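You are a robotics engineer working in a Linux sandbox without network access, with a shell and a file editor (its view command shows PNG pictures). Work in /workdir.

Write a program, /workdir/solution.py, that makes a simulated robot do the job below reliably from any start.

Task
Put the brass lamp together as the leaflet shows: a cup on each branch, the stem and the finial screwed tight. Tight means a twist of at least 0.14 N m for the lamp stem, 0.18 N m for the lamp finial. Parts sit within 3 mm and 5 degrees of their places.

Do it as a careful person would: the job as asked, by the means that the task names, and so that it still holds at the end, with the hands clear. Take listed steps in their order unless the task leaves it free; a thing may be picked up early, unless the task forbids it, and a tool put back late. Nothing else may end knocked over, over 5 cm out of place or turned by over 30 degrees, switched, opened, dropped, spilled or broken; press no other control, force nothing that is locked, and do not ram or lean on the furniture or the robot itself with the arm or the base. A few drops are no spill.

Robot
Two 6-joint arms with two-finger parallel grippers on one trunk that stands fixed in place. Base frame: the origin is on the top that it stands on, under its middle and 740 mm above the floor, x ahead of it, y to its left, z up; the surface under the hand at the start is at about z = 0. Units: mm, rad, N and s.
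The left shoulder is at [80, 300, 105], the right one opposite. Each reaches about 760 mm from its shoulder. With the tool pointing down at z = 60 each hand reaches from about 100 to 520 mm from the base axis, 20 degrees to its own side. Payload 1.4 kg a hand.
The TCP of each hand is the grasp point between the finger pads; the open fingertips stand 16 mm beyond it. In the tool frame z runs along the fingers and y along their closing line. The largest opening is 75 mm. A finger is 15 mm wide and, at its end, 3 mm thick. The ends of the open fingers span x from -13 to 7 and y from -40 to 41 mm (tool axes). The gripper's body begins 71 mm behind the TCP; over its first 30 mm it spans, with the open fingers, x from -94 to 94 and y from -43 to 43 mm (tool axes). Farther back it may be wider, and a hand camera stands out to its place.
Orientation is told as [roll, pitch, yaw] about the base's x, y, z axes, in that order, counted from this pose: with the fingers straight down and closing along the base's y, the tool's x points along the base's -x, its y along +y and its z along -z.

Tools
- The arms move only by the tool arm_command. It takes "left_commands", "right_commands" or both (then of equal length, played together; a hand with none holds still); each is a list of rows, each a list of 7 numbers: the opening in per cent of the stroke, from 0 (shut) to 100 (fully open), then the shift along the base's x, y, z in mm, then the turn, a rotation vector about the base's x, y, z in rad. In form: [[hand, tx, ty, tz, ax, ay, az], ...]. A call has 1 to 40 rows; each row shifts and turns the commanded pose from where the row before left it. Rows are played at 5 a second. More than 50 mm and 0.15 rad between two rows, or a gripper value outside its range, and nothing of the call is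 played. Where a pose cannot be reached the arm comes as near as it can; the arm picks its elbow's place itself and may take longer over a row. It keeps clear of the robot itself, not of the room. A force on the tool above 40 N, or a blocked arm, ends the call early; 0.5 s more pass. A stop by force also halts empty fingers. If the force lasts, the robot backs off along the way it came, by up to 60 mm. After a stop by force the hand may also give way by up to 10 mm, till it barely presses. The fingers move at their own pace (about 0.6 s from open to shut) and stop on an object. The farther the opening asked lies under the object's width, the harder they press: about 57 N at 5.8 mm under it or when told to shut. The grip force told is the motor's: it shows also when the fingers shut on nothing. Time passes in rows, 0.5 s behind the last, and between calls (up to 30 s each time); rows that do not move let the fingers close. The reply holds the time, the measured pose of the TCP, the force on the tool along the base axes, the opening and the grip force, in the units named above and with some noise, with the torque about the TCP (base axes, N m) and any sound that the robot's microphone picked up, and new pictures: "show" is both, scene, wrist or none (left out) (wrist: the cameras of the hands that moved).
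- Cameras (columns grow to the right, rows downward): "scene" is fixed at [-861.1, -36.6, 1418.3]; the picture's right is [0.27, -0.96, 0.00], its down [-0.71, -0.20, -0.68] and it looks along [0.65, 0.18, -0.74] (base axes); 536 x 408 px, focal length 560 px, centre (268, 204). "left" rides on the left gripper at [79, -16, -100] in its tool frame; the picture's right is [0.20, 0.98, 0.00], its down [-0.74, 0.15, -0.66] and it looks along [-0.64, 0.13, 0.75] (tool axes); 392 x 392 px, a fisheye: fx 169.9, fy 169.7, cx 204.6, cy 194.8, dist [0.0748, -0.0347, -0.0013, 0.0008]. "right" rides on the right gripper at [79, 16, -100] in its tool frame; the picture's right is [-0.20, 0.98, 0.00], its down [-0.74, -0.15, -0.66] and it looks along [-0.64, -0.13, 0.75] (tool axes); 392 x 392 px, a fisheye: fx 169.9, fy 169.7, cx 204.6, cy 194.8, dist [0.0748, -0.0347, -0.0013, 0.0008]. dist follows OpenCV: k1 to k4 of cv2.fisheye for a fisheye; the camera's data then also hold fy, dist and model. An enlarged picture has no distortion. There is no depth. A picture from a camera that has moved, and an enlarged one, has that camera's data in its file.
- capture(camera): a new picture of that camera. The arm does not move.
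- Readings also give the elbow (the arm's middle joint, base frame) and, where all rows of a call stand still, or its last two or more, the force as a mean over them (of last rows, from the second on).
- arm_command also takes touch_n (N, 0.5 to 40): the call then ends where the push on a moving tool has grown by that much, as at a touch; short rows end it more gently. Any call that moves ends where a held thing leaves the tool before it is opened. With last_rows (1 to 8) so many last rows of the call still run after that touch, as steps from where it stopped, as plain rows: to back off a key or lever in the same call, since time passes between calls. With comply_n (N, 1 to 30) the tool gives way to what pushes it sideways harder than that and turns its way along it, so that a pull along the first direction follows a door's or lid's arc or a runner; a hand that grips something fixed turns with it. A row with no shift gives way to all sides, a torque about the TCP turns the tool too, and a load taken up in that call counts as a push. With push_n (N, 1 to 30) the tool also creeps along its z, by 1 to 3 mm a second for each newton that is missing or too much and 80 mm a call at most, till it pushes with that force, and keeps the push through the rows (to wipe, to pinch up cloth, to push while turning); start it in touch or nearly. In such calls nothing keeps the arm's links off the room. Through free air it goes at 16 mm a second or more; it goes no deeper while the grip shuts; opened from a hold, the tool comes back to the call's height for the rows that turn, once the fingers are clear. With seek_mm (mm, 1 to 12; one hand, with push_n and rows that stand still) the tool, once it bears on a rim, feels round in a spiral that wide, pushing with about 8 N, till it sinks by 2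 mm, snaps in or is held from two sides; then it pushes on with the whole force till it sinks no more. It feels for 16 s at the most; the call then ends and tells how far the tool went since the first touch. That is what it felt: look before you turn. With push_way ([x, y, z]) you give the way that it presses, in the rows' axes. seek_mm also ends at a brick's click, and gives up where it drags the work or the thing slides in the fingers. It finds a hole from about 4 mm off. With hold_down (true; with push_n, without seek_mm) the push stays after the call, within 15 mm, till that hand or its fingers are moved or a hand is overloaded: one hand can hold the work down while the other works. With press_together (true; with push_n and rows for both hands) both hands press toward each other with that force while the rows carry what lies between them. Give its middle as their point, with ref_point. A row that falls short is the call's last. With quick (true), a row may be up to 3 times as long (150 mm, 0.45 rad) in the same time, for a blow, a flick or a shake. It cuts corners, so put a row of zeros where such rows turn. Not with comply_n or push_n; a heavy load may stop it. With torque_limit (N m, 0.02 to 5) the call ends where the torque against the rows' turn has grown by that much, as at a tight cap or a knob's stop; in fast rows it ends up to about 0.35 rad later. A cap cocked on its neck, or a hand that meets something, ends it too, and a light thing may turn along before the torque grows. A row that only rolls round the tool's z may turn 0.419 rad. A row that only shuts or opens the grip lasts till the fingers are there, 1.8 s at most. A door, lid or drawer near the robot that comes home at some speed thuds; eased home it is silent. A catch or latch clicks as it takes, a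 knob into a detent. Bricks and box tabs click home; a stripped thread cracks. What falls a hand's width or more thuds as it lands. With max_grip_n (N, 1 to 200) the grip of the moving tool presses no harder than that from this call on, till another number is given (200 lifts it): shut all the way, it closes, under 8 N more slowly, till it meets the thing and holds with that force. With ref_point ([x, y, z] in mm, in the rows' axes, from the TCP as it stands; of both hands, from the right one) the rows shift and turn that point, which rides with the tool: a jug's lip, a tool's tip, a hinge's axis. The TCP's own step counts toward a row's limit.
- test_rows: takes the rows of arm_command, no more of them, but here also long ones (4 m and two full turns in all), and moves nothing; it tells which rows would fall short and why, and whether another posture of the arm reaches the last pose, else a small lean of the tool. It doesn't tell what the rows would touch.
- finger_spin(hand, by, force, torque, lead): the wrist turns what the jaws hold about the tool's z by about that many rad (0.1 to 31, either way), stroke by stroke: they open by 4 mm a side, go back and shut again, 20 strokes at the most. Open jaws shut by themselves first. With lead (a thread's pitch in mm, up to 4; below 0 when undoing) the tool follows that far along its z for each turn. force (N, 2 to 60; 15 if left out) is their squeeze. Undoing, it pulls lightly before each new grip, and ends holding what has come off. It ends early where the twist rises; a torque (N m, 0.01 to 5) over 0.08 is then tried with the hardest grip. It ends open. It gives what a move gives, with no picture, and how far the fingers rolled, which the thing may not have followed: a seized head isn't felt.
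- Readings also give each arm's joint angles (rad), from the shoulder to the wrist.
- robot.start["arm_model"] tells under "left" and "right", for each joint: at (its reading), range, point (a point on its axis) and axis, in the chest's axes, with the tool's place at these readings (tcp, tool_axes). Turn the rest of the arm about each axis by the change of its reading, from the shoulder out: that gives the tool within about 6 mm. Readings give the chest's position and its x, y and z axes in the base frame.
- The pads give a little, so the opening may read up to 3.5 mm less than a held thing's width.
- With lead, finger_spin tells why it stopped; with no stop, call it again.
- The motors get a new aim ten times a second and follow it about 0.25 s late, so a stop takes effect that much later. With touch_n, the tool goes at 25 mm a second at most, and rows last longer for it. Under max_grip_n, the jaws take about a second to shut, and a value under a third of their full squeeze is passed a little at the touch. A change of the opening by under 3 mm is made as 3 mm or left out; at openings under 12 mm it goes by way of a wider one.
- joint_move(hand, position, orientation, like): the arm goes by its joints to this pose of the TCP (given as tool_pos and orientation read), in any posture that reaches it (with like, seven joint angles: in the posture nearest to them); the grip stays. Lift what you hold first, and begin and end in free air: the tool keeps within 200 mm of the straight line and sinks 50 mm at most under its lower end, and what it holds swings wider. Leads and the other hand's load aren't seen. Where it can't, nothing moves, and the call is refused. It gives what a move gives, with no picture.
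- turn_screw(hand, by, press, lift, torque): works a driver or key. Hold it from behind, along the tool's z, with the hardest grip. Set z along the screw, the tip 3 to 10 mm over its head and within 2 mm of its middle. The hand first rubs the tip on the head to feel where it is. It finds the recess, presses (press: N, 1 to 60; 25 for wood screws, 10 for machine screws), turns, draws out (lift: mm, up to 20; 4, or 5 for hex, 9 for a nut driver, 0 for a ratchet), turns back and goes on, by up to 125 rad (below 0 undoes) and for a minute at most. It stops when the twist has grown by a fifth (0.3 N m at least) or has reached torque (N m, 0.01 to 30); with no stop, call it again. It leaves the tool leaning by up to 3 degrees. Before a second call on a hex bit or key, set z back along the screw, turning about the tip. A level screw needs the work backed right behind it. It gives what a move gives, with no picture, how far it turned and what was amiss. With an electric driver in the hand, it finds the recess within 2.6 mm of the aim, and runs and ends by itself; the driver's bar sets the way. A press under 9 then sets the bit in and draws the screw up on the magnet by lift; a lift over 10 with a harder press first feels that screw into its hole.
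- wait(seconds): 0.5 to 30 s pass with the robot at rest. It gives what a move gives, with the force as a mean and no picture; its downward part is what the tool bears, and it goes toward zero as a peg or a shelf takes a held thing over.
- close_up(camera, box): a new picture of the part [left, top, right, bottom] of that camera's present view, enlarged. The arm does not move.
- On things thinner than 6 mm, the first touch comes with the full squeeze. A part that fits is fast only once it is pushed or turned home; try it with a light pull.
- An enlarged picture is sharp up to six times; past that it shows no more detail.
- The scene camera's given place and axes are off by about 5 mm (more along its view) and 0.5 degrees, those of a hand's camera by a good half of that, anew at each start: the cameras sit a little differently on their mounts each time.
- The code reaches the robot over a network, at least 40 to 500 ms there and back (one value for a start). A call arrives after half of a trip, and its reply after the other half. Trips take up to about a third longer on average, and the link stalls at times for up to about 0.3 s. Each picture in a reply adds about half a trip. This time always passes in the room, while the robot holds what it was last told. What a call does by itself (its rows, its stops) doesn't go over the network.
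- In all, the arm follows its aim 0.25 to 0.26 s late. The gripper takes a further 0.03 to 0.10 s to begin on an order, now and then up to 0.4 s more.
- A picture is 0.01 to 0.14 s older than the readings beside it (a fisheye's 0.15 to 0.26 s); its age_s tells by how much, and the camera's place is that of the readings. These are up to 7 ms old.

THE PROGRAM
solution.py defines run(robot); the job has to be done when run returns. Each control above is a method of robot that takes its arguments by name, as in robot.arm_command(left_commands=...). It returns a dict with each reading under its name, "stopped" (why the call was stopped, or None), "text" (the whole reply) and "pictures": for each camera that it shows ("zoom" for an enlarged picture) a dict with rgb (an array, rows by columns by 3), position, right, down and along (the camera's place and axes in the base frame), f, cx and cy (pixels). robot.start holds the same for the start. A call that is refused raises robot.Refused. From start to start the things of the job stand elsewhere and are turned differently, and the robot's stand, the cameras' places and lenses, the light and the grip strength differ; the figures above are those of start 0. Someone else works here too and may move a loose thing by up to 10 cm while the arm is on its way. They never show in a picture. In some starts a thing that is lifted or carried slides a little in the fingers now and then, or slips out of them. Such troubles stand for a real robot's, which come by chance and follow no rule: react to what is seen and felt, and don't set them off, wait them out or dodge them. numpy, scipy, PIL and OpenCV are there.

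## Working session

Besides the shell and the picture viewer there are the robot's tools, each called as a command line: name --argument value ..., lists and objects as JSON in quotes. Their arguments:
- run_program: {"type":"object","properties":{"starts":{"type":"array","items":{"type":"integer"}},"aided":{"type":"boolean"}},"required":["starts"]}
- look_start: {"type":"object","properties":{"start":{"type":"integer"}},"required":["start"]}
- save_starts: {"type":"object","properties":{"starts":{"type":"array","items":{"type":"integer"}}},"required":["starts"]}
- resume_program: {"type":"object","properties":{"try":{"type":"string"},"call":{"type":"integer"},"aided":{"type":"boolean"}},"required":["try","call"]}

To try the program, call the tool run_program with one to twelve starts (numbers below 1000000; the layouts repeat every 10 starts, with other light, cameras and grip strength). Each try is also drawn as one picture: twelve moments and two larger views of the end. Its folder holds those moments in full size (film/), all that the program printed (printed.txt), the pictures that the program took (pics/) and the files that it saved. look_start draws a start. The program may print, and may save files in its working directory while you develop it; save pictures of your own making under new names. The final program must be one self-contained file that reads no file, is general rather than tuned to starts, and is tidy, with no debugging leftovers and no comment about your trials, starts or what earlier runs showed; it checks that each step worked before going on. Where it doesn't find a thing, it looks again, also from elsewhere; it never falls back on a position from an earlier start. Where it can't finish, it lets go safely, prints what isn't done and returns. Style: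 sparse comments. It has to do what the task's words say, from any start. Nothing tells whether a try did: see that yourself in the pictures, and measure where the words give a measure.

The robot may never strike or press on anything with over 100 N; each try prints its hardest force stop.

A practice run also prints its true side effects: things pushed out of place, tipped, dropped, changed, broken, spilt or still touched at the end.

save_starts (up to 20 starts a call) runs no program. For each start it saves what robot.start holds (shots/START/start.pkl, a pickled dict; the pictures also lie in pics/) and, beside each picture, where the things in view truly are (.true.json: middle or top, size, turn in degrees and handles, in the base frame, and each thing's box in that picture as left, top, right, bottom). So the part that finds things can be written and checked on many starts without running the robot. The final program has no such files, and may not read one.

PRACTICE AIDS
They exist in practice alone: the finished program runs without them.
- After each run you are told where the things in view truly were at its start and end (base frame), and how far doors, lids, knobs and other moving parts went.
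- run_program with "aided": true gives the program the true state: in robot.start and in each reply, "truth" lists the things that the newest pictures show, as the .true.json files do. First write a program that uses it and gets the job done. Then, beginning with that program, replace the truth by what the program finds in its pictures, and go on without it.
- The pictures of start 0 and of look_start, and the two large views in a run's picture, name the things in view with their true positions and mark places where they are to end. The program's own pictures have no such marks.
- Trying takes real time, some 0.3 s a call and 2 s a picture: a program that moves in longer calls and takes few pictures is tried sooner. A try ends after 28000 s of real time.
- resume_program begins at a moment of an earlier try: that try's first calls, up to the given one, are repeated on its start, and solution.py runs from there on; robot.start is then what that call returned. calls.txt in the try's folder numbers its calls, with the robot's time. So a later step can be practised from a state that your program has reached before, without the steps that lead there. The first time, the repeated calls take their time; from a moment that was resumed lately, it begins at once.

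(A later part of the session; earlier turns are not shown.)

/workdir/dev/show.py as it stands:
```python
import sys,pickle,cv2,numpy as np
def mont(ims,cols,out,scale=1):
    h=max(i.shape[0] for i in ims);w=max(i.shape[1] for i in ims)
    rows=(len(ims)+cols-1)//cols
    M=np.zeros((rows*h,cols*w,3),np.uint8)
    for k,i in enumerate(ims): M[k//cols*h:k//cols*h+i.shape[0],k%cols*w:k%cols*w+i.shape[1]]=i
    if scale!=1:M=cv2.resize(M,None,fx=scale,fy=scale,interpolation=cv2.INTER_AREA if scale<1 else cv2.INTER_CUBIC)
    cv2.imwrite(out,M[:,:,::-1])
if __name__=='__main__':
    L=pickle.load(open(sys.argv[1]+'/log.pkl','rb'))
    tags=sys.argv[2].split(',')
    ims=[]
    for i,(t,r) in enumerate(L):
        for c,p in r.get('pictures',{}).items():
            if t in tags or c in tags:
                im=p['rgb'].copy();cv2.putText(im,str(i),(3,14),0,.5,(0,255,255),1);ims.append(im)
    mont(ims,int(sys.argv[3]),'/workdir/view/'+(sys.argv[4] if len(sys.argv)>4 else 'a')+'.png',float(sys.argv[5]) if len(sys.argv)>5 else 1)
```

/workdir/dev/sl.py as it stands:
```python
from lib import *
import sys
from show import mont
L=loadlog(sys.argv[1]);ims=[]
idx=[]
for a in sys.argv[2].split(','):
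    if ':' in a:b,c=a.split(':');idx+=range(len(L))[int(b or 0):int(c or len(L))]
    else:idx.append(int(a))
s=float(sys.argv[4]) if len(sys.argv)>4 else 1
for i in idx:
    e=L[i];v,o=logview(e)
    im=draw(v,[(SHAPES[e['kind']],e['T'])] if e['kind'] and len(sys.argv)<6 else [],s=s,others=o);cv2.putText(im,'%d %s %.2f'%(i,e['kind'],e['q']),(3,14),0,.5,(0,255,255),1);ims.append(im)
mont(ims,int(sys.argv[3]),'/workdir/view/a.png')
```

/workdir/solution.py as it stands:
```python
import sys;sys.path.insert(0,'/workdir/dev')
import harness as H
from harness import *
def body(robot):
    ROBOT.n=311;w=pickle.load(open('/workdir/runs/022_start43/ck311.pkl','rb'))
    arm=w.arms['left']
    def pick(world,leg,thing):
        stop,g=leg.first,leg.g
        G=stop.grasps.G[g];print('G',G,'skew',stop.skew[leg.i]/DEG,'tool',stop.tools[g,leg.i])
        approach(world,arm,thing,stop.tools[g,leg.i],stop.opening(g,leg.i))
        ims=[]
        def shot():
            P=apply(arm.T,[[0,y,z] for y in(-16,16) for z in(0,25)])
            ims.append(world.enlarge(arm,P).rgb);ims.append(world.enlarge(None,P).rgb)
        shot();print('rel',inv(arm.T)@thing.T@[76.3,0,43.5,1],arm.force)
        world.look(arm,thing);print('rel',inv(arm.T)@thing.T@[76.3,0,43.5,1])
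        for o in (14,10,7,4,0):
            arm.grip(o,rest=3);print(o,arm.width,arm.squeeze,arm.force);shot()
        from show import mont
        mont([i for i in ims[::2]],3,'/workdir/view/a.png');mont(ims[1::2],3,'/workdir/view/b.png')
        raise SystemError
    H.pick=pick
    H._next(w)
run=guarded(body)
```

resume_program --try "022_start43" --call 311 --aided true

```text
start 43: the program ran to its end; ended at 460 s after 26 calls; force stops 0; side effects: lp branch1 is still touched; picture: runs/027_start43/film.png
truly, at the start (base frame, mm): lamp foot middle [437.0, 208.0, 60.0], turned 131.0 degrees; lamp branch middle [435.0, 518.0, 21.0], turned -107.0 degrees; oil cup middle [127.0, 80.0, 16.0], turned -47.0 degrees; lamp branch middle [772.0, 394.0, 21.0], turned 146.0 degrees; oil cup middle [429.0, 6.0, 16.0], turned 128.0 degrees; lamp branch middle [740.0, 250.0, 21.0], turned 91.0 degrees; oil cup middle [30.0, 126.0, 16.0], turned 13.0 degrees; lamp branch middle [332.0, 267.0, 21.0], turned -144.0 degrees; oil cup middle [183.0, 136.0, 16.0], turned 63.0 degrees; lamp branch middle [595.0, 280.0, 9.0], turned -167.0 degrees; oil cup middle [239.0, 94.0, 16.0], turned -44.0 degrees; drip dish middle [127.0, -117.0, 5.0], turned -103.0 degrees; ball spacer middle [386.0, 370.0, 11.0], turned -149.0 degrees; oil bowl middle [258.0, -171.0, 11.0], turned 148.0 degrees; lamp stem middle [337.0, 135.0, 14.0], turned -45.0 degrees; lamp finial middle [586.0, 121.0, 13.0], turned -58.0 degrees
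truly, at the end (base frame, mm): lamp foot middle [437.0, 208.0, 60.0], turned 131.0 degrees; lamp branch middle [373.0, 180.0, 112.0], turned -157.0 degrees; oil cup middle [127.0, 80.0, 16.0], turned -47.0 degrees; oil cup middle [429.0, 6.0, 16.0], turned 128.0 degrees; lamp branch middle [506.0, 192.0, 112.0], turned -13.0 degrees; oil cup middle [30.0, 126.0, 16.0], turned 13.0 degrees; lamp branch middle [444.0, 138.0, 112.0], turned -85.0 degrees; oil cup middle [183.0, 136.0, 16.0], turned 63.0 degrees; lamp branch middle [302.0, 485.0, 7.0], turned 6.0 degrees; oil cup middle [239.0, 94.0, 16.0], turned -44.0 degrees; drip dish middle [127.0, -117.0, 5.0], turned -103.0 degrees; ball spacer middle [386.0, 370.0, 11.0], turned -149.0 degrees; oil bowl middle [258.0, -171.0, 11.0], turned 148.0 degrees; lamp stem middle [337.0, 135.0, 14.0], turned -45.0 degrees; lamp finial middle [586.0, 121.0, 13.0], turned -58.0 degrees; branch holder middle [590.0, 374.0, 13.0], turned -138.0 degrees
calls 337 time 459 real 22 cpu 7; un
    try:body(r)
        ~~~~^^^
  File "solution.py", line 23, in body
    H._next(w)
    ~~~~~~~^^^
  File "/workdir/src/m_main.py", line 120, in next_step
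    advance(world, kind, empty)
    ~~~~~~~^^^^^^^^^^^^^^^^^^^^
  File "/workdir/src/m_main.py", line 49, in advance
    return carry(world, things[i], detour)
  File "/workdir/src/k_plan.py", line 98, in carry
    pick(world, leg, thing)
    ~~~~^^^^^^^^^^^^^^^^^^^
  File "solution.py", line 21, in pick
    raise SystemError
SystemError
```

```bash
cd /workdir; grep -v truth runs/027_start43/trace.txt | cut -c1-200 | head -40
```

```text
#311 scores [[-30, -30], [-30, -30]]
#311 carry left branch [459. 417.   7.] to [257. 342.   1.] False 1.2 7.1
#311 G [[ -0.     1.     0.    76.3 ]
 [  0.77   0.     0.64 -12.87]
 [  0.64   0.    -0.77  51.37]
 [  0.     0.     0.     1.  ]] skew 0.0 tool [[ -0.49  -0.73   0.48 416.2 ]
 [ -0.42   0.68   0.6  422.44]
 [ -0.76   0.1   -0.64  23.55]
 [  0.     0.     0.     1.  ]]
#313  [0] left sees branch q0.71 n327 s1.4  [-1.   0.5  0.4] [ 0.2  0.2 -0.1]
#315  [1] left sees branch q0.73 n314 s3.9  [ 1.8  0.5 -0.8] [ 0.  -0.1 -0.1]
#315  [2] left sees branch q0.73 n314 s1.5  [ 1.9  0.5 -1. ] [-0.  -0.2 -0.1]
#317  [3] left sees branch q0.71 n249 s1.4  [0.4 0.6 0.4] [ 0.1 -0.1  0. ]
#321 rel [ 5.21  0.12 13.7   1.  ] [ 0.5 -0.7  0.1]
#322  [4] left sees branch q0.64 n132 s1.9  [ 0.1 -0.7  0.1] [ 0.1 -0.   0. ]
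#322 rel [ 4.71  0.09 13.44  1.  ]
#323 14 14.6 0.0 [-1.61 -0.39  0.28]
#326 10 10.5 0.0 [-0.61  0.07  0.25]
#329 7 7.0 2.4 [ 0.23 -0.43  0.3 ]
#332 4 6.2 18.4 [0.21 0.07 0.24]
#335 0 5.7 56.6 [ 0.14 -0.08  0.43]
#337 Traceback (most recent call last):
  File "/workdir/dev/harness.py", line 49, in run
    try:body(r)
        ~~~~^^^
  File "solution.py", line 23, in body
    H._next(w)
    ~~~~~~~^^^
  File "/workdir/src/m_main.py", line 120, in next_step
    advance(world, kind, empty)
    ~~~~~~~^^^^^^^^^^^^^^^^^^^^
  File "/workdir/src/m_main.py", line 49, in advance
    return carry(world, things[i], detour)
  File "/workdir/src/k_plan.py", line 98, in carry
    pick(world, leg, thing)
    ~~~~^^^^^^^^^^^^^^^^^^^
  File "solution.py", line 21, in pick
    raise SystemError
SystemError
```

View /workdir/view/a.png

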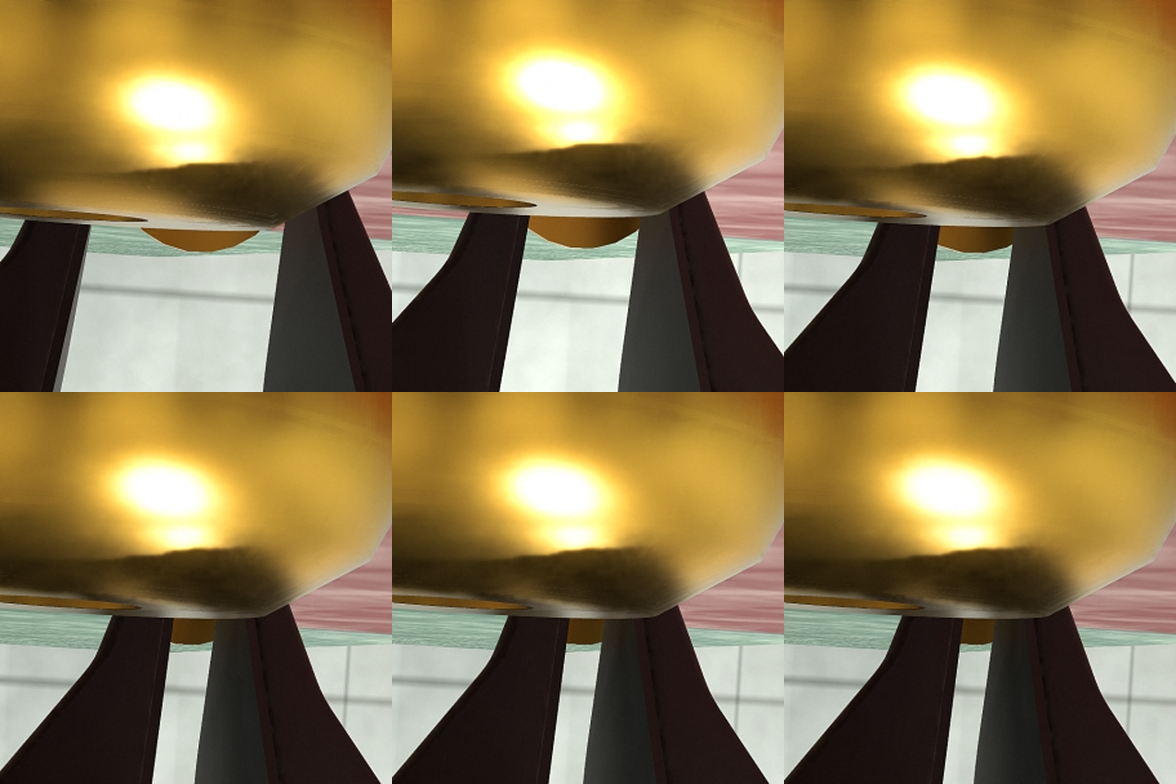

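```bash
cd /workdir/runs/022_start42; awk '{n=substr($1,2)+0} n>=183 && n<=250' trace.txt | grep -v truth: | cut -c1-200 | head -75; cd ../../dev;export OMP_NUM_THREADS=1; python sl.py ../runs/022_start42 113:128 5 .8
```

```text
#183 --- checkpoint 183 t=347 cpu=135
#183 scores [[12.0, 12.0], [3.0, 6.0]]
#183 carry left branch [795. 360.  21.] to [418. 163.  87.] True 12.0 5.6
#185  [109] left sees branch q0.66 n318 s2.3  [ 1.6  0.3 -0.4] [ 0.2  0.1 -0.2]
#187  [110] left sees branch q0.68 n290 s3.6  [1.7 1.1 0.2] [0.  0.  0.1]
#187  [111] left sees branch q0.68 n291 s1.6  [2.  1.  0.1] [ 0.  -0.   0.1]
#189  [112] left sees branch q0.67 n285 s1.2  [0.4 0.3 0.1] [0.1 0.1 0. ]
#192 gripped branch 5.6 5.2 57.8
#194  [113] left sees branch q0.63 n215 s0.4  [-0.2 -0.8  1.4] [-0.3  0.1 -0.1]
#194 in hand [-0.18 -0.76  1.37 -0.34  0.11 -0.12] 5.2 [ 5.8  0.  -0.9]
#196  [114] left sees branch q0.60 n214 s0.5  [-0.3 -0.  -0. ] [ 0.3 -0.   0.3]
#197  [115] left sees foot q0.58 n432 s2.0  [ 0.6 -1.3  0.6] [ 0.  -0.2 -0.1]
#198  [116] scene sees foot q0.67 n869 s0.9  [0.8 1.9 2.4] [-0.   0.   0.1]
#201  [117] scene sees branch q0.71 n322 s2.7  [-1.3 -3.2 -2.7] [-0.3 -0.2 -0.4]
#201  [118] scene sees foot q0.66 n585 s0.8  [0.2 0.2 0.3] [-0. -0. -0.]
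#202  [119] left sees branch q0.61 n182 s1.4  [0.2 0.1 0. ] [0.  0.  0.3]
#202  [120] left sees foot q0.55 n169 s2.3  [-0.3  0.1  1. ] [-0.  -0.1 -0.1]
#205  [121] scene sees branch q0.71 n322 s2.8  [-1.4 -3.1 -4.8] [-0.2  0.1  0. ]
#205  [122] scene sees foot q0.65 n584 s0.5  [0.4 0.5 0.8] [-0. -0. -0.]
#206  [123] left sees branch q0.62 n182 s1.2  [ 0.3  0.1 -0. ] [-0.   0.   0.1]
#206  [124] left sees foot q0.58 n171 s1.4  [0.  0.1 0.2] [ 0.  -0.1  0.2]
#210 lined up [ 0.42 21.93  0.  ]
#211 lowered 16 0 [ 0.61 16.47  0.01] [-2.71  1.07  3.02] [0.   0.16 0.01]
#212 lowered 0 0 [ 8.55 14.21  0.07] [-10.27   0.8   11.2 ] [0.11 0.41 0.06]
#213 lowered 0 1.2 [7.79 9.26 0.06] [ 0.21 -0.92  4.28] [ 0.08 -0.02  0.  ]
#214 lowered 0 2.2 [8.   8.52 0.06] [-3.35 -1.66  6.54] [0.12 0.1  0.01]
#215 lowered 0 3.2 [8.31 8.28 0.06] [-2.08 -1.55  5.58] [0.11 0.03 0.  ]
#217  [125] left sees branch q0.36 n173 s0.9 BAD [ 0.3  0.2 -0.1] [ 0.3 -0.   0.3]
#218  [126] left sees branch q0.42 n176 s1.4  [ 2.9 -0.1  1.8] [-2.2  5.3 -1.5]
#219  [127] left sees foot q0.36 n453 s4.9 BAD [ 2.6 -0.6  5.8] [ 0.3 -0.8  0. ]
#220  [128] scene sees foot q0.26 n855 s4.1 BAD [0.7 2.6 4.4] [-0.  -0.4  0.4]
#221  [129] scene sees foot q0.63 n851 s6.0  [0.7 2.1 3.9] [-0.2 -1.   0.6]
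#221  [130] scene sees foot q0.63 n851 s6.0  [0.8 2.1 3.9] [-0.2 -1.   0.6]
#222  [131] left sees foot q0.60 n431 s1.3  [1.2 0.1 0.5] [ 0.1 -0.1  0. ]
#225  [132] scene sees branch q0.20 n332 s3.6 BAD [-2.4  1.2 -1. ] [0.1 0.3 0.4]
#225  [133] scene sees foot q0.62 n585 s3.4  [ 0.1 -0.2 -0.8] [-0.1  0.3 -0.4]
#226  [134] left sees branch q0.49 n89 s1.9  [0.5 0.5 0.2] [0.5 0.2 0. ]
#226  [135] left sees foot q0.55 n112 s0.7  [0.3 0.1 0.2] [-0.  -0.1  0. ]
#229  [136] scene sees branch q0.19 n334 s5.9 BAD [-1.9  3.   1.1] [-0.2  0.3  0.8]
#229  [137] scene sees foot q0.60 n570 s2.2  [ 0.1 -0.  -0.4] [-0.1  0.2 -0.1]
#230  [138] left sees branch q0.58 n85 s0.9  [0.3 0.2 0.1] [ 0.2  0.1 -0. ]
#230  [139] left sees foot q0.55 n114 s1.7  [-0.1 -0.5  0.3] [ 0.1 -0.1 -0.1]
#234 lined up [ 0.77 22.76  0.  ]
#235 lowered 16 0 [ 4.28 21.6   0.04] [-1.77  0.    3.42] [0.06 0.08 0.01]
#236 lowered 16 1.2 [ 5.99 21.72  0.05] [ 0.97 -1.47  1.71] [ 0.02 -0.01  0.02]
#237 lowered 16 2.2 [ 5.96 21.63  0.05] [ 0.96 -1.9   2.95] [0.07 0.03 0.03]
#239 lowered 16 3.2 [ 6.81 21.76  0.05] [ 1.54 -1.74  2.84] [0.   0.   0.06]
#241  [140] left sees branch q0.57 n126 s2.6  [-0.9  0.5 -0.1] [1.2 0.7 1.1]
#242  [141] left sees foot q0.58 n374 s1.0  [0.9 0.8 0.4] [ 0.1 -0.1  0. ]
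#243  [142] scene sees foot q0.65 n872 s1.8  [0.8 2.  2.2] [-0.   0.2 -0. ]
#246  [143] scene sees branch q0.23 n343 s4.6 BAD [-0.9  4.7  5.6] [-0.  -0.6  0.1]
#246  [144] scene sees foot q0.61 n576 s1.3  [0.7 1.  1.5] [0.  0.1 0. ]
#247  [145] left sees branch q0.53 n122 s0.8  [-0.4 -0.  -0. ] [-0.1 -0.1  0. ]
#247  [146] left sees foot q0.58 n113 s1.4  [0.4 0.1 0.2] [-0.1 -0.1  0.2]
#250  [147] scene sees branch q0.23 n342 s4.7 BAD [-1.   3.9  4.9] [-0.  -0.7  0.1]
#250  [148] scene sees foot q0.62 n575 s1.1  [0.5 0.8 1.1] [0.  0.1 0.1]
```

View /workdir/view/a.png

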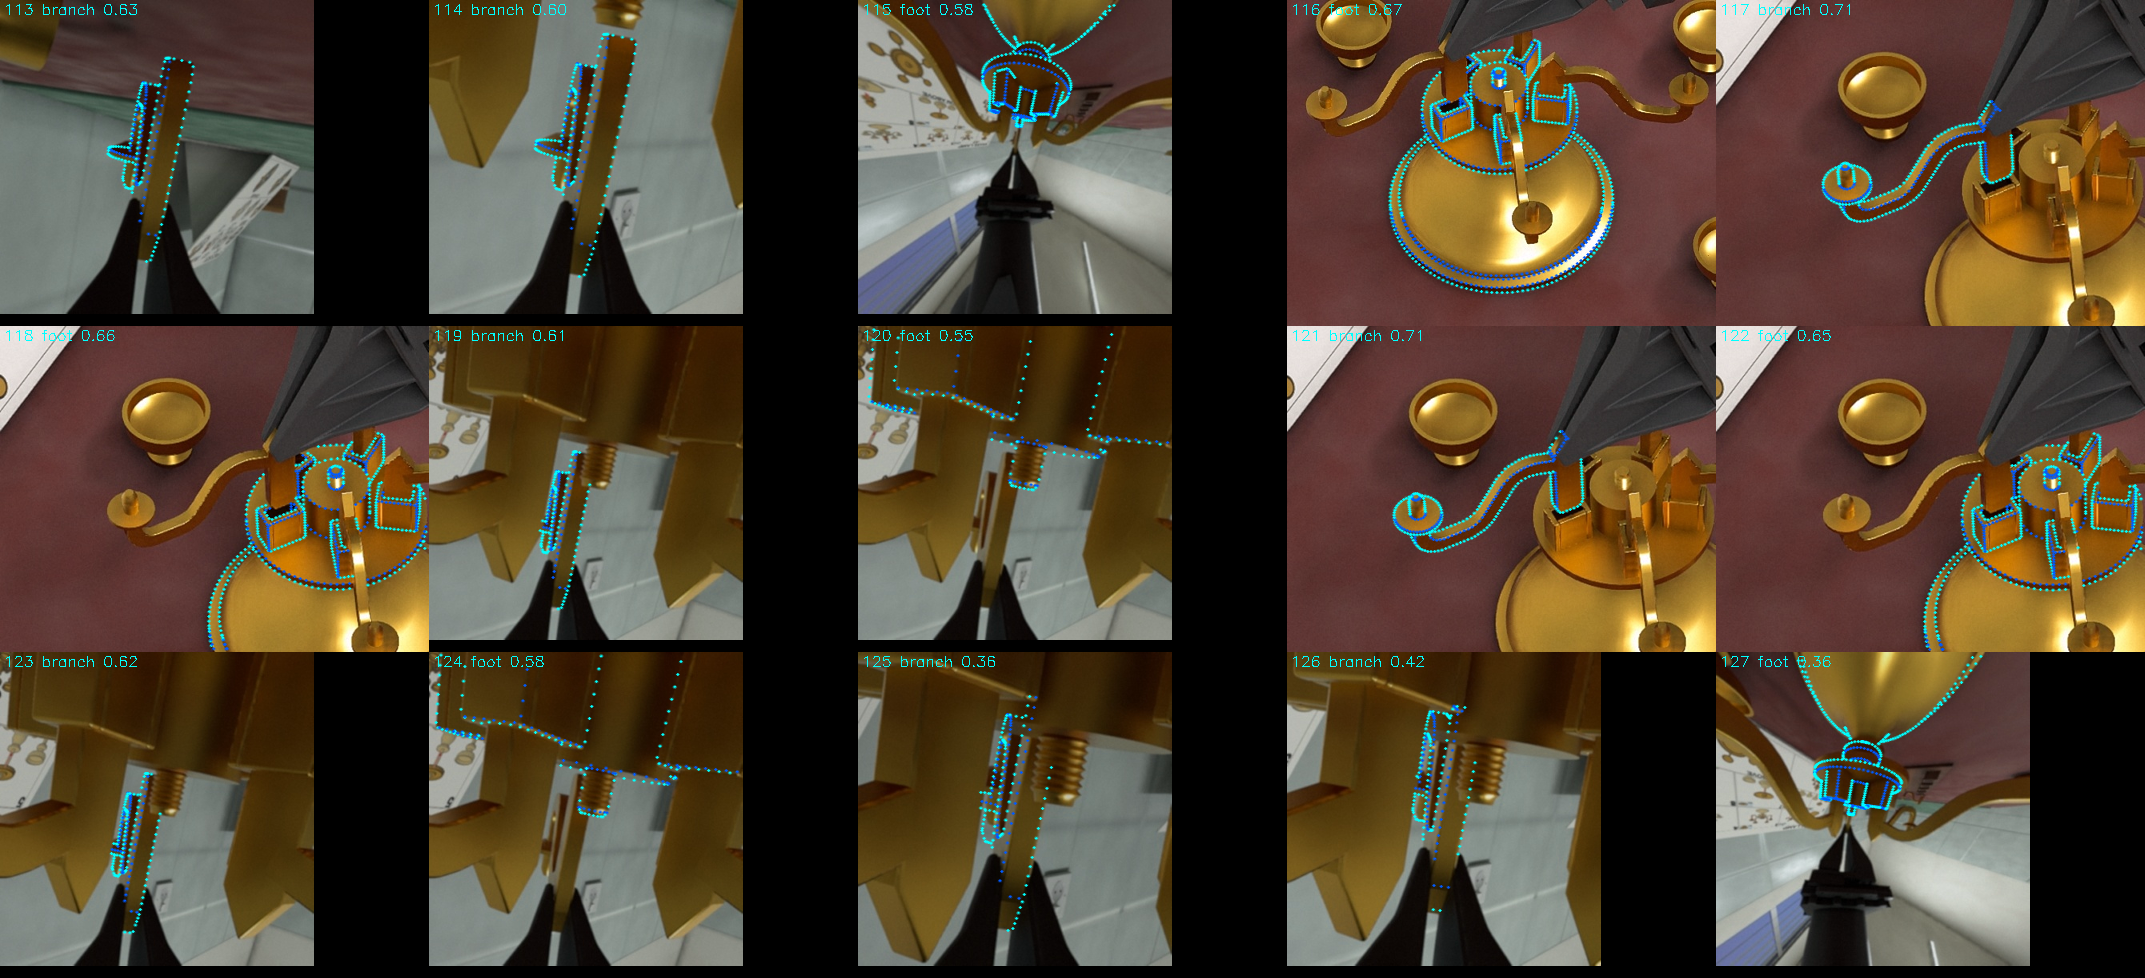

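```bash
cd /workdir/dev;export OMP_NUM_THREADS=1; python sl.py ../runs/022_start42 121,129,132,143 2 1.6 x; sed -n '205,217p' ../runs/022_start42/calls.txt
```

```text
205 378.9 s close_up
206 379.3 s close_up
207 380.4 s arm_command
208 381.3 s arm_command
209 382.2 s arm_command
210 383.2 s arm_command
211 385.6 s arm_command
212 387.9 s arm_command
213 393.3 s arm_command
214 398.6 s arm_command
215 404.3 s arm_command
216 407.8 s arm_command
217 408.0 s close_up
```

View /workdir/view/a.png

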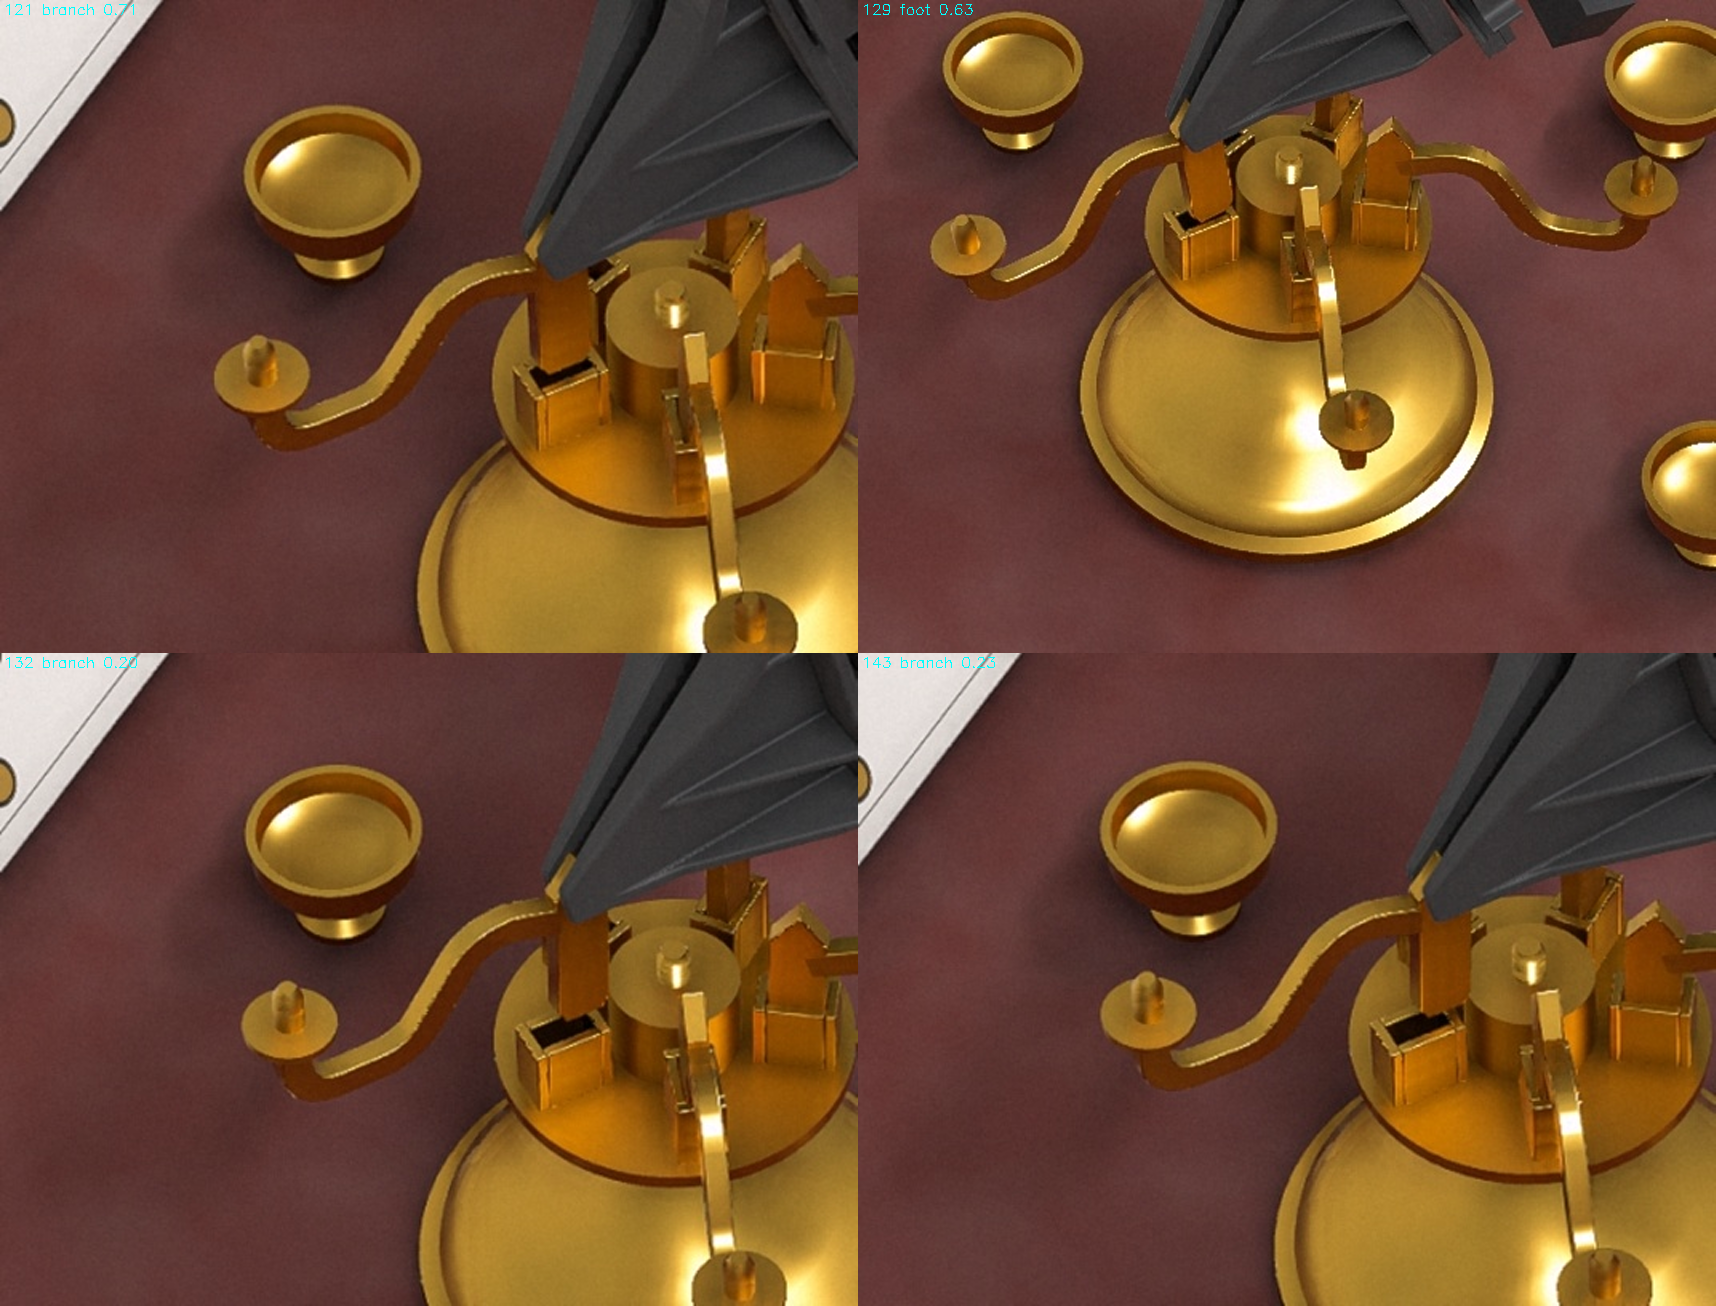

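```bash
cd /workdir/runs/022_start45; grep -n "carry.*finial" trace.txt | head; awk '{n=substr($1,2)+0} n>=985 && n<=1110' trace.txt | grep -v truth: | cut -c1-160 | head -70
```

```text
672:#769 carry left finial [727. 343.  12.] to [155.  26.  14.] False 7.3 58.0
685:#792 carry right finial [181.  39.  12.] to [383. 186. 239.] True 24.1 26.0
751:#873 carry right finial [386. 185. 288.] to [384. 186. 239.] True 22.8 25.2
811:#943 carry right finial [385. 186. 289.] to [384. 186. 239.] True 20.9 25.2
869:#1013 carry right finial [385. 186. 290.] to [385. 186. 239.] True 20.6 25.0
922:#1078 carry right finial [387. 185. 290.] to [91. 60. 14.] False 22.5 24.8
929:#1088 carry left finial [121.  58.  12.] to [385. 187. 239.] True 24.4 26.0
994:#1171 carry left finial [386. 187. 290.] to [386. 187. 239.] True 21.8 25.2
1051:#1239 carry left finial [385. 186. 288.] to [386. 187. 239.] True 21.0 25.0
1110:#1305 carry left finial [383. 189. 290.] to [381. 189. 239.] True 19.4 24.8
#985 lowered 3.4 0 [0.83 5.92 0.02] [1.23 2.06 2.02] [-0.16  0.19 -0.05]
#986 lowered 3.4 1.2 [0.16 6.07 0.02] [-1.87 -2.53 -2.66] [ 0.15 -0.07 -0.11]
#987 lowered 3.4 2.2 [0.42 5.69 0.02] [-1.57 -0.87  0.19] [ 0.07 -0.02 -0.11]
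#989 lowered 3.4 3.2 [0.75 6.06 0.03] [-0.17 -0.14 -2.41] [ 0.19 -0.08 -0.08]
#991  [518] right sees finial q0.69 n182 s0.8  [ 0.3 -0.1  0.1] [-0.2 -0.7 -0. ]
#992  [519] right sees stem q0.72 n71 s0.6  [-0.  -0.1 -0.4] [ 0.1  0.1 -0.1]
#993  [520] scene sees stem q0.65 n157 s1.1  [1.  3.5 3. ] [ 0. -0. -0.]
#996  [521] scene sees finial q0.58 n145 s2.0  [4.9 1.2 2.7] [ 0.4  0.3 -0.1]
#996  [522] scene sees stem q0.00 n0 s0.0 BAD [0. 0. 0.] [0. 0. 0.]
#997  [523] right sees finial q0.71 n148 s0.7  [ 0.1 -0.   0.1] [-0.1 -0.1  0. ]
#997  [524] right sees stem q0.00 n0 s0.0 BAD [0. 0. 0.] [0. 0. 0.]
#999  [525] scene sees finial q0.60 n141 s2.2  [-0.2  0.1  0.3] [ 0.3  0.2 -0. ]
#999  [526] scene sees stem q0.00 n0 s0.0 BAD [0. 0. 0.] [0. 0. 0.]
#1000  [527] right sees finial q0.70 n131 s0.8  [-0.  0. -0.] [-0.1 -0.1  0. ]
#1000  [528] right sees stem q0.00 n0 s0.0 BAD [0. 0. 0.] [0. 0. 0.]
#1004 lined up [0.13 9.85 0.  ]
#1005 lowered 5 0 [1.17 6.37 0.  ] [-1.29 -1.61  2.43] [-0.1   0.15 -0.05]
#1006 lowered 5 1.2 [1.48 6.72 0.01] [-0.83  0.31  0.81] [ 0.04 -0.03 -0.19]
#1007 lowered 5 2.2 [1.2  6.67 0.02] [-1.6  -2.28 -1.54] [ 0.14 -0.1  -0.08]
#1009 lowered 5 3.2 [0.98 6.48 0.02] [-1.83 -1.78 -1.79] [ 0.11 -0.08 -0.14]
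#1011  [529] right sees finial q0.70 n180 s1.8  [ 0.3 -0.   0. ] [-0.1 -1.7 -0. ]
#1011 Trouble: the finial does not go home
#1013 --- checkpoint 1013 t=1672 cpu=242
#1013 scores [[21.0]]
#1013 carry right finial [385. 186. 290.] to [385. 186. 239.] True 20.6 25.0
#1015  [530] right sees finial q0.69 n180 s0.7  [ 0.4 -0.   0.1] [ 0.1 -0.1 -0. ]
#1016  [531] right sees stem q0.76 n59 s2.0  [ 1.9 -0.8 -0.2] [ 0.1  0.1 -0.2]
#1017  [532] scene sees stem q0.69 n158 s0.9  [0.8 3.4 2.8] [ 0.1 -0.1 -0. ]
#1020  [533] scene sees finial q0.56 n138 s2.1  [-5.5  1.7 -2.8] [-0.   0.1 -0.1]
#1020  [534] scene sees stem q0.66 n18 s0.7  [0.5 2.  1.7] [0.  0.1 0. ]
#1021  [535] right sees finial q0.70 n180 s0.7  [ 0.3 -0.   0.1] [-0. -0.  0.]
#1021  [536] right sees stem q0.00 n0 s0.0 BAD [0. 0. 0.] [0. 0. 0.]
#1024  [537] scene sees finial q0.38 n146 s5.2 BAD [ 1.3 -2.   1. ] [ 0.3 -0.1 -0.2]
#1024  [538] scene sees stem q0.00 n0 s0.0 BAD [0. 0. 0.] [0. 0. 0.]
#1025  [539] right sees finial q0.70 n124 s0.6  [ 0.2 -0.   0.1] [-0.  -0.1  0. ]
#1025  [540] right sees stem q0.00 n0 s0.0 BAD [0. 0. 0.] [0. 0. 0.]
#1029 lined up [ 0.18 12.49  0.01]
#1030 lowered 5 0 [1.05 7.15 0.01] [3.56 2.88 3.31] [-0.12  0.23  0.  ]
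#1031 lowered 5 1.2 [0.74 6.88 0.01] [-4.06 -3.15 -2.71] [ 0.13  0.01 -0.17]
#1032 lowered 5 2.2 [1.94 6.89 0.02] [-0.54 -0.74  0.38] [ 0.05  0.17 -0.03]
#1034 lowered 5 3.2 [1.2  6.76 0.02] [-0.02 -0.24  1.78] [ 0.06  0.14 -0.09]
#1036  [541] right sees finial q0.71 n179 s1.8  [ 0.7  0.  -0.1] [ 0.2 -1.  -0. ]
#1037  [542] right sees stem q0.73 n71 s0.6  [1.1 0.1 0.5] [ 0.1 -0.  -0.1]
#1038  [543] scene sees stem q0.68 n154 s0.8  [0.6 3.2 2.7] [ 0. -0. -0.]
#1041  [544] scene sees finial q0.57 n141 s2.0  [-2.6  0.2 -0.7] [ 0.   0.1 -0.1]
#1041  [545] scene sees stem q0.74 n12 s0.6  [0.4 1.7 1.4] [0.  0.1 0. ]
#1042  [546] right sees finial q0.70 n179 s1.3  [ 0.6 -0.   0.1] [ 0. -0.  0.]
#1042  [547] right sees stem q0.00 n0 s0.0 BAD [0. 0. 0.] [0. 0. 0.]
#1044  [548] scene sees finial q0.41 n149 s3.3 BAD [ 1.9 -1.5  1.9] [ 0.1 -0.1 -0.1]
#1044  [549] scene sees stem q0.00 n0 s0.0 BAD [0. 0. 0.] [0. 0. 0.]
#1045  [550] right sees finial q0.69 n160 s0.9  [ 0.4 -0.   0.1] [ 0. -0.  0.]
#1045  [551] right sees stem q0.00 n0 s0.0 BAD [0. 0. 0.] [0. 0. 0.]
#1049 lined up [ 0.69 10.62  0.  ]
#1050 lowered 5 0 [1.19 7.17 0.01] [-0.03  1.01  0.11] [-0.08  0.23  0.04]
#1051 lowered 5 1.2 [1.09 6.93 0.01] [-3.43 -3.17 -2.21] [ 0.1   0.15 -0.07]
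#1052 lowered 5 2.2 [1.41 6.86 0.02] [0.56 0.4  0.61] [ 0.12  0.16 -0.04]
#1054 lowered 5 3.2 [1.65 7.1  0.02] [3.46 3.55 3.72] [-0.12  0.31  0.07]
#1056  [552] right sees finial q0.68 n182 s1.0  [0.2 0.1 0. ] [ 0.1 -0.8 -0. ]
#1057  [553] right sees stem q0.75 n72 s0.8  [ 0.6 -0.3  0.1] [ 0.1  0.1 -0.1]
#1058  [554] scene sees stem q0.69 n158 s0.9  [0.6 3.2 2.7] [ 0.  -0.1 -0. ]
#1060  [555] scene sees finial q0.57 n143 s0.8  [-0.6  0.5 -0.6] [-0.   0.2  0. ]
#1060  [556] scene sees stem q0.00 n0 s0.0 BAD [0. 0. 0.] [0. 0. 0.]
#1061  [557] right sees finial q0.70 n181 s0.7  [ 0.3 -0.   0.1] [-0.  -0.1  0. ]
#1061  [558] right sees stem q0.00 n0 s0.0 BAD [0. 0. 0.] [0. 0. 0.]
#1064  [559] scene sees finial q0.57 n141 s0.8  [-3.1  1.4 -2.1] [-0.   0.1 -0. ]
#1064  [560] scene sees stem q0.00 n0 s0.0 BAD [0. 0. 0.] [0. 0. 0.]
#1065  [561] right sees finial q0.68 n173 s0.8  [ 0.4 -0.1  0.1] [ 0.  -0.1  0. ]
#1065  [562] right sees stem q0.00 n0 s0.0 BAD [0. 0. 0.] [0. 0. 0.]
#1069 lined up [0.09 9.93 0.  ]
#1070 lowered 5 0 [0.27 7.39 0.01] [3.41 3.85 2.75] [-0.12  0.19  0.01]
```

```bash
cd /workdir/dev
cat selfc.py; ls ../runs/025_start6; cat ../runs/025_start6/solution.py; cat geo1.py | head -50; cat dry.py sim.py
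```

```text
from harness import *
from builtins import print
import re,glob,collections
D=[];why=collections.Counter()
for f in glob.glob('../runs/025*/tests.pkl'):
    out,eye=pickle.load(open(f,'rb'))
    for side,op,path,text,width in out:
        m=re.search(r'\(row (\d+): ([^;]*);',text)
        if not m:why['none']+=1;D.append((side,op,eye,path,40));continue
        k=int(m[1])-1;why[m[2]+(' early' if k<10 else '')]+=1
        if 'body' in m[2] or 'meet' in m[2]:D.append((side,op,eye,path,k))
def pairs(side,op,eye,q):
    F=chain(shift(60,300*SIDES[side],105),q);hb=hand_balls(op,eye);hand=moved(F[6],hb);n=2*len(FINGER)
    G={'finger':hand[:n],'palm':hand[n:n+len(PALM)-7],'body':hand[n+len(PALM)-7:n+len(PALM)],'stalk':hand[-9:-1],'cam':hand[-1:],'l3':moved(F[3],LIMBS[3]),'l2':moved(F[2],LIMBS[2])}
    R={'l0':moved(F[0],LIMBS[0]),'l1':moved(F[1],LIMBS[1]),'l2':moved(F[2],LIMBS[2])[:-2],'mast':MAST}
    return {(a,b):(cdist(A[:,:3],B[:,:3])-A[:,3:]-B[:,3]).min() for a,A in G.items() for b,B in R.items() if (a,b) not in(('l2','l2'),('l3','l2'),('l2','l1'))}
if __name__=='__main__':
    print(why);S=collections.defaultdict(list)
    for side,op,eye,path,k in D:
        if k<=10 or k==40:continue
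        p=pairs(side,75,eye,path[k]);key=min(p,key=p.get);S[key].append(p[key])
    for k,v in S.items():print(k,len(v),np.percentile(v,[0,10,50,90,100]).round())
calls.txt
film
film.png
pics
printed.txt
solution.py
tests.pkl
trace.txt
import sys;sys.path.insert(0,'/workdir/dev')
import harness as H
from harness import *
import re
def body(robot):
    w=World(robot);rng=np.random.default_rng(int(robot.start['left_tool_pos'][0]*10));out=[]
    side='left' if rng.random()<.7 else 'right';a=w.arms[side];o=w.other(a)
    for b in w.arms.values():b.follow([np.r_[b.q[0],FOLDED[0]]])
    o.follow([np.r_[1.2*SIDES[o.side],FOLDED[0]]])
    eye=a.mount[:3,3]
    def own(q,op):
        F=chain(a.told_base,q);hand=moved(F[:,6],hand_balls(op,eye));limbs={k:moved(F[:,k],b) for k,b in LIMBS.items()}
        rest=np.concatenate([limbs[0],limbs[1],limbs[2][:,:-2],np.broadcast_to(MAST,(len(q),)+MAST.shape)],1);hand=np.concatenate([hand[:,:2*len(FINGER):5],hand[:,2*len(FINGER):]],1);hand=hand[:,hand[0,:,3]<30]
        return (norm(hand[:,:,None,:3]-rest[:,None,:,:3])-hand[:,:,None,3]-rest[:,None,:,3]).min((1,2))
    q=rng.uniform([-2.2,-1.3,1.2,-.6,.5,-2],[2.2,1.,3.,1.5,2.6,2],(9000,6));T=chain(a.told_base,q)[:,6]
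    q=q[(T[:,2,3]>5)&(T[:,2,3]<330)&(T[:,2,2]<-.2)&(np.abs(solve(a.told_base,T)-q).max(1)<.01)]
    c=np.concatenate([own(p,50) for p in np.array_split(q,40)]);good,bad=q[(c>55)],q[c<-5]
    print(side,len(q),len(good),len(bad))
    for n in range(350):
        b=bad[rng.integers(len(bad))];g=good[np.argsort(norm(good-b))[rng.integers(6)]];op=rng.choice([10,50,75])
        line=np.linspace(g,b,60);cc=own(line,op);k0=max(np.argmax(cc<48)-1,0);k1=np.argmax(cc<-3) if (cc<-3).any() else 59
        mid=np.r_[g[0],FOLDED[0]]
        path=np.vstack([np.linspace(a.q,mid,4)[1:],np.linspace(mid,line[k0],8)[1:],np.linspace(line[k0],line[k1],31)[1:]])
        P=[a.aim]+list(chain(a.told_base,path)[:,6])
        rows=[[op/.75]+np.r_[B[:3,3]-A[:3,3],rotvec(B[:3,:3]@A[:3,:3].T)].tolist() for A,B in zip(P,P[1:])]
        try:r=robot.test_rows(**{side+'_commands':rows})
        except robot.Refused as e:print(e);continue
        out.append((side,op,path,r['text'],a.width))
    pickle.dump((out,eye),open('tests.pkl','wb'))
run=guarded(body)
from lib import *
import copy,pickle,sys
KEYS={'foot':['foot','socket'],'branch':['tab','lower','upper','thick','peg','pegx']}
def params(n,D):
    P=[]
    for key in KEYS.get(n,[n]):
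        A=np.array(D[key],float)
        if A.ndim==1: P+=[[(key,(i,),1)] for i in range(len(A))];continue
        if key=='tab':
            P+=[[(key,(0,0),-1),(key,(1,0),1)],[(key,(2,0),1),(key,(3,0),1),(key,(5,0),-1),(key,(6,0),-1),('lower',(0,0),1),('upper',(0,0),1)],[(key,(2,1),1),(key,(6,1),1)],[(key,(3,1),1),(key,(5,1),1)],[(key,(4,1),1)]];continue
        closed=np.allclose(A[0],A[-1])
        for c in(0,1):
            i=0;G=[]
            while i<len(A):
                j=i
                while j+1<len(A) and abs(A[j+1,c]-A[i,c])<1e-6:j+=1
                if A[i,c]!=0 and not(key in('lower','upper') and (c==0 and i==0 or c==1 and j==len(A)-1)):G.append([(key,(k,c),1) for k in range(i,j+1)])
                i=j+1
            if closed and c==0: G[0]+=G.pop()
            P+=G
    return P
def change(D,P,d):
    D={k:np.array(v,float) for k,v in D.items()}
    for g,x in zip(P,d):
        for key,i,s in g:D[key][i]+=s*x
    return D
def optimise(n,D,obs,widths=(3,3,2,2,1.4,1.4,1,1,.8,.8),sig=.7):
    P=params(n,D);K=len(P)
    for width in widths:
        sh=build(n,D);var=[]
        for k in range(K):
            for e in(1e-3,-1e-3):
                d=np.zeros(K);d[k]=e;s2=build(n,change(D,P,d))
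                if len(s2.candidates(np.ones(3)*500)[0])==len(sh.candidates(np.ones(3)*500)[0]):break
            else: s2=sh
            var.append((s2,e))
        H=np.eye(K)/sig**2;g=np.zeros(K);Q=[];keep=[];seen=np.zeros(K)
        for o in obs:
            v,T,prior,cov,others=o
            f=refine(v,sh,T,prior,cov,others,(width,));T=o[1]=f.T;Q.append(f.quality)
            p,m,c,idx=visible_edges(v,sh,T,others)
            if len(p)<12:continue
            u,nn,J=linearise(v,T,p,m);gain=norm(J[:,:3]);eye=inv(T)[:3,3]
            S=np.array([((s2.candidates(eye)[0][idx]-p)*m).sum(1)/e*gain for s2,e in var]).T
            S=np.clip(S,-3*gain[:,None],3*gain[:,None])
            off,st=v.peaks(u,nn,int(3*width+2));w=st*np.exp(-.5*(off/width)**2);tot=w.sum(1)
            wt=tot/(tot+.25)/(3*width**2);r=(w*off).sum(1)/(tot+1e-9)
            A=J.T@(J*wt[:,None])+np.linalg.inv(cov);B=J.T@(S*wt[:,None]);Ai=np.linalg.inv(A)
            gp=J.T@(wt*r)-np.linalg.inv(cov)@untwist(inv(prior)@T)
            H+=S.T@(S*wt[:,None])-B.T@Ai@B;g+=S.T@(wt*r)-B.T@Ai@gp
exec(open("lib.py").read());exec(open("sim.py").read().split("if __name__")[0].replace("from lib import *",""))
import sys
def search(w,k):pass
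def review(w):pass
def prepare(w,a):a.calibrated=True
def carry(w,t,leg,seat=None):
    T=leg.second.tools[leg.g,leg.j]@inv(leg.first.grasps.G[leg.g]);leg.arm.calibrated=True
    out.append('%s%s%s%s:%.0f'%('' if leg.arm.side=='left' else 'R',t.kind[:3],'' if seat else '(%d,%d>%d,%d,%d,z%d)'%(*t.middle[:2],*T[:2,3],angle(T[:3,2],EZ)/DEG,apply(T,t.shape.hull)[:,2].min()),'' if abs(leg.first.grasps.width[leg.g]-PINCHES[t.kind][0][2])<.1 else '[%d]'%leg.first.grasps.width[leg.g],leg.score))
    t.moves+=1
    if seat:t.reset(seat.host,seat.local,spread(1,1));t.seat=seat;seat.part=t
    else:
        if all(abs(T[2,2]-r[2,2])>.02 for r in RESTS[t.kind]):T=pose(rz(heading(T[:3,2])),T[:3,3]*[1,1,0])@RESTS[t.kind][2 if t.kind=='cup' else 0]
        t.reset(None,T,spread(1,1))
class Raked(Trouble):pass
def travel(w,a,q):
    t=w.rk;out.append('RAKE');t.reset(None,shift(*(-25*unit((t.middle-a.base.T[:3,3])*[1,1,0])))@t.T,spread(1,1));raise Raked('')
_rake=rake
def rake(w,t):w.rk=t;_rake(w,t)
def make_room(*a):pass
def screw(w,a,t,tool,width,arc):out.append('%s arc%d w%d'%(a.side[0],arc/DEG,width))
def trace(*a):
    if a[0]=='rake':out.append('catch%.0f tilt%.0f'%(a[2],angle(a[1][:3,2],-EZ)/DEG))
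def recover(w):pass
Fake.Refused=KeyError
def dry_world(n):
    w=fake_world(n);w.edges=np.array([[1,0,-900],[-1,0,-100],[0,1,-750],[0,-1,-500.]]);w.edges=np.vstack([w.edges,np.r_[-w.planes[0][:2],-w.planes[0][3]+200]])
    w.arms['left'].calibrated=True
    for a in w.arms.values():a.errors[12:15]=[BX,0,0];a.errors[3]=BX/240
    return w
BX=0
if __name__=='__main__':
  for n in sys.argv[1:]:
    if n[0]=='b':BX=float(n[1:]);continue
    w=dry_world(int(n[0]));out=[];t0=time.time()
    if 'u' in n:
        for k in('cup','dish'):
            t=loose(w,k)[0];t.reset(None,shift(*t.middle*[1,1,0])@RESTS[k][1],spread(1,1))
    keep_at(w,clear_round_foot,20);out.append('|%.0fs'%(time.time()-t0));keep_at(w,next_step,50)
    print(n,lacking(w),'%.0fs'%(time.time()-t0),*out,flush=True)
from lib import *
import json
class Fake:
    def __init__(s,n):s.start=pickle.load(open(f'/workdir/shots/{n}/start.pkl','rb'))
LEAF={1:(463,60,-44),4:(582,33,-40.5),6:(535,81,-1),8:(478.5,88,-47),9:(496,31,-46.6)}
def fake_world(n):
    w=World(Fake(n));K={v:k for k,v in NAMES.items()}
    for t in json.load(open(f'/workdir/dev/layout{n}.json')):
        if t['name'] in K:
            k=K[t['name']];w.things.append(Thing(w.belief,k,truth_pose(k,t),spread(1,1)))
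    find_leaflet(w);find_table(w)
    return w
if __name__=='__main__':
    for k,v in RESTS.items():print(k,[(round(angle(T[:3,2],EZ)/DEG,1),T[:3,3].round(1)) for T in v],k in GRASPS and len(GRASPS[k].G))
    for n in range(10):
        w=fake_world(n);out=[];t0=time.time()
        for t in w.things:
            if t.kind=='foot':continue
            sc=[]
            for a in w.arms.values():
                S=Stop(Space(w,a,[t,w.other(a)]),GRASPS[t.kind],t.T,25,True);m=S.grasps.merit;top=-99
                for g in np.argsort(-m-S.hope.max(1)):
                    if m[g]+S.hope[g].max()+7<top:break
                    v,s=S.best(g)
                    if s is not None:top=max(top,v+m[g])
                sc.append(top)
            if max(sc)<8 or sc[0]<0:out.append('%s(%d,%d|%d yaw%d) %.0f/%.0f'%(t.kind,*t.middle[:2],norm(t.middle[:2]-[60,300]),wrap(heading(t.T[:3,0 if t.kind=='branch' else 2])-heading(t.middle[:2]-[60,300]))/DEG,*sc))
        print(n,len(w.things),'%.1fs'%(time.time()-t0),*out)
```

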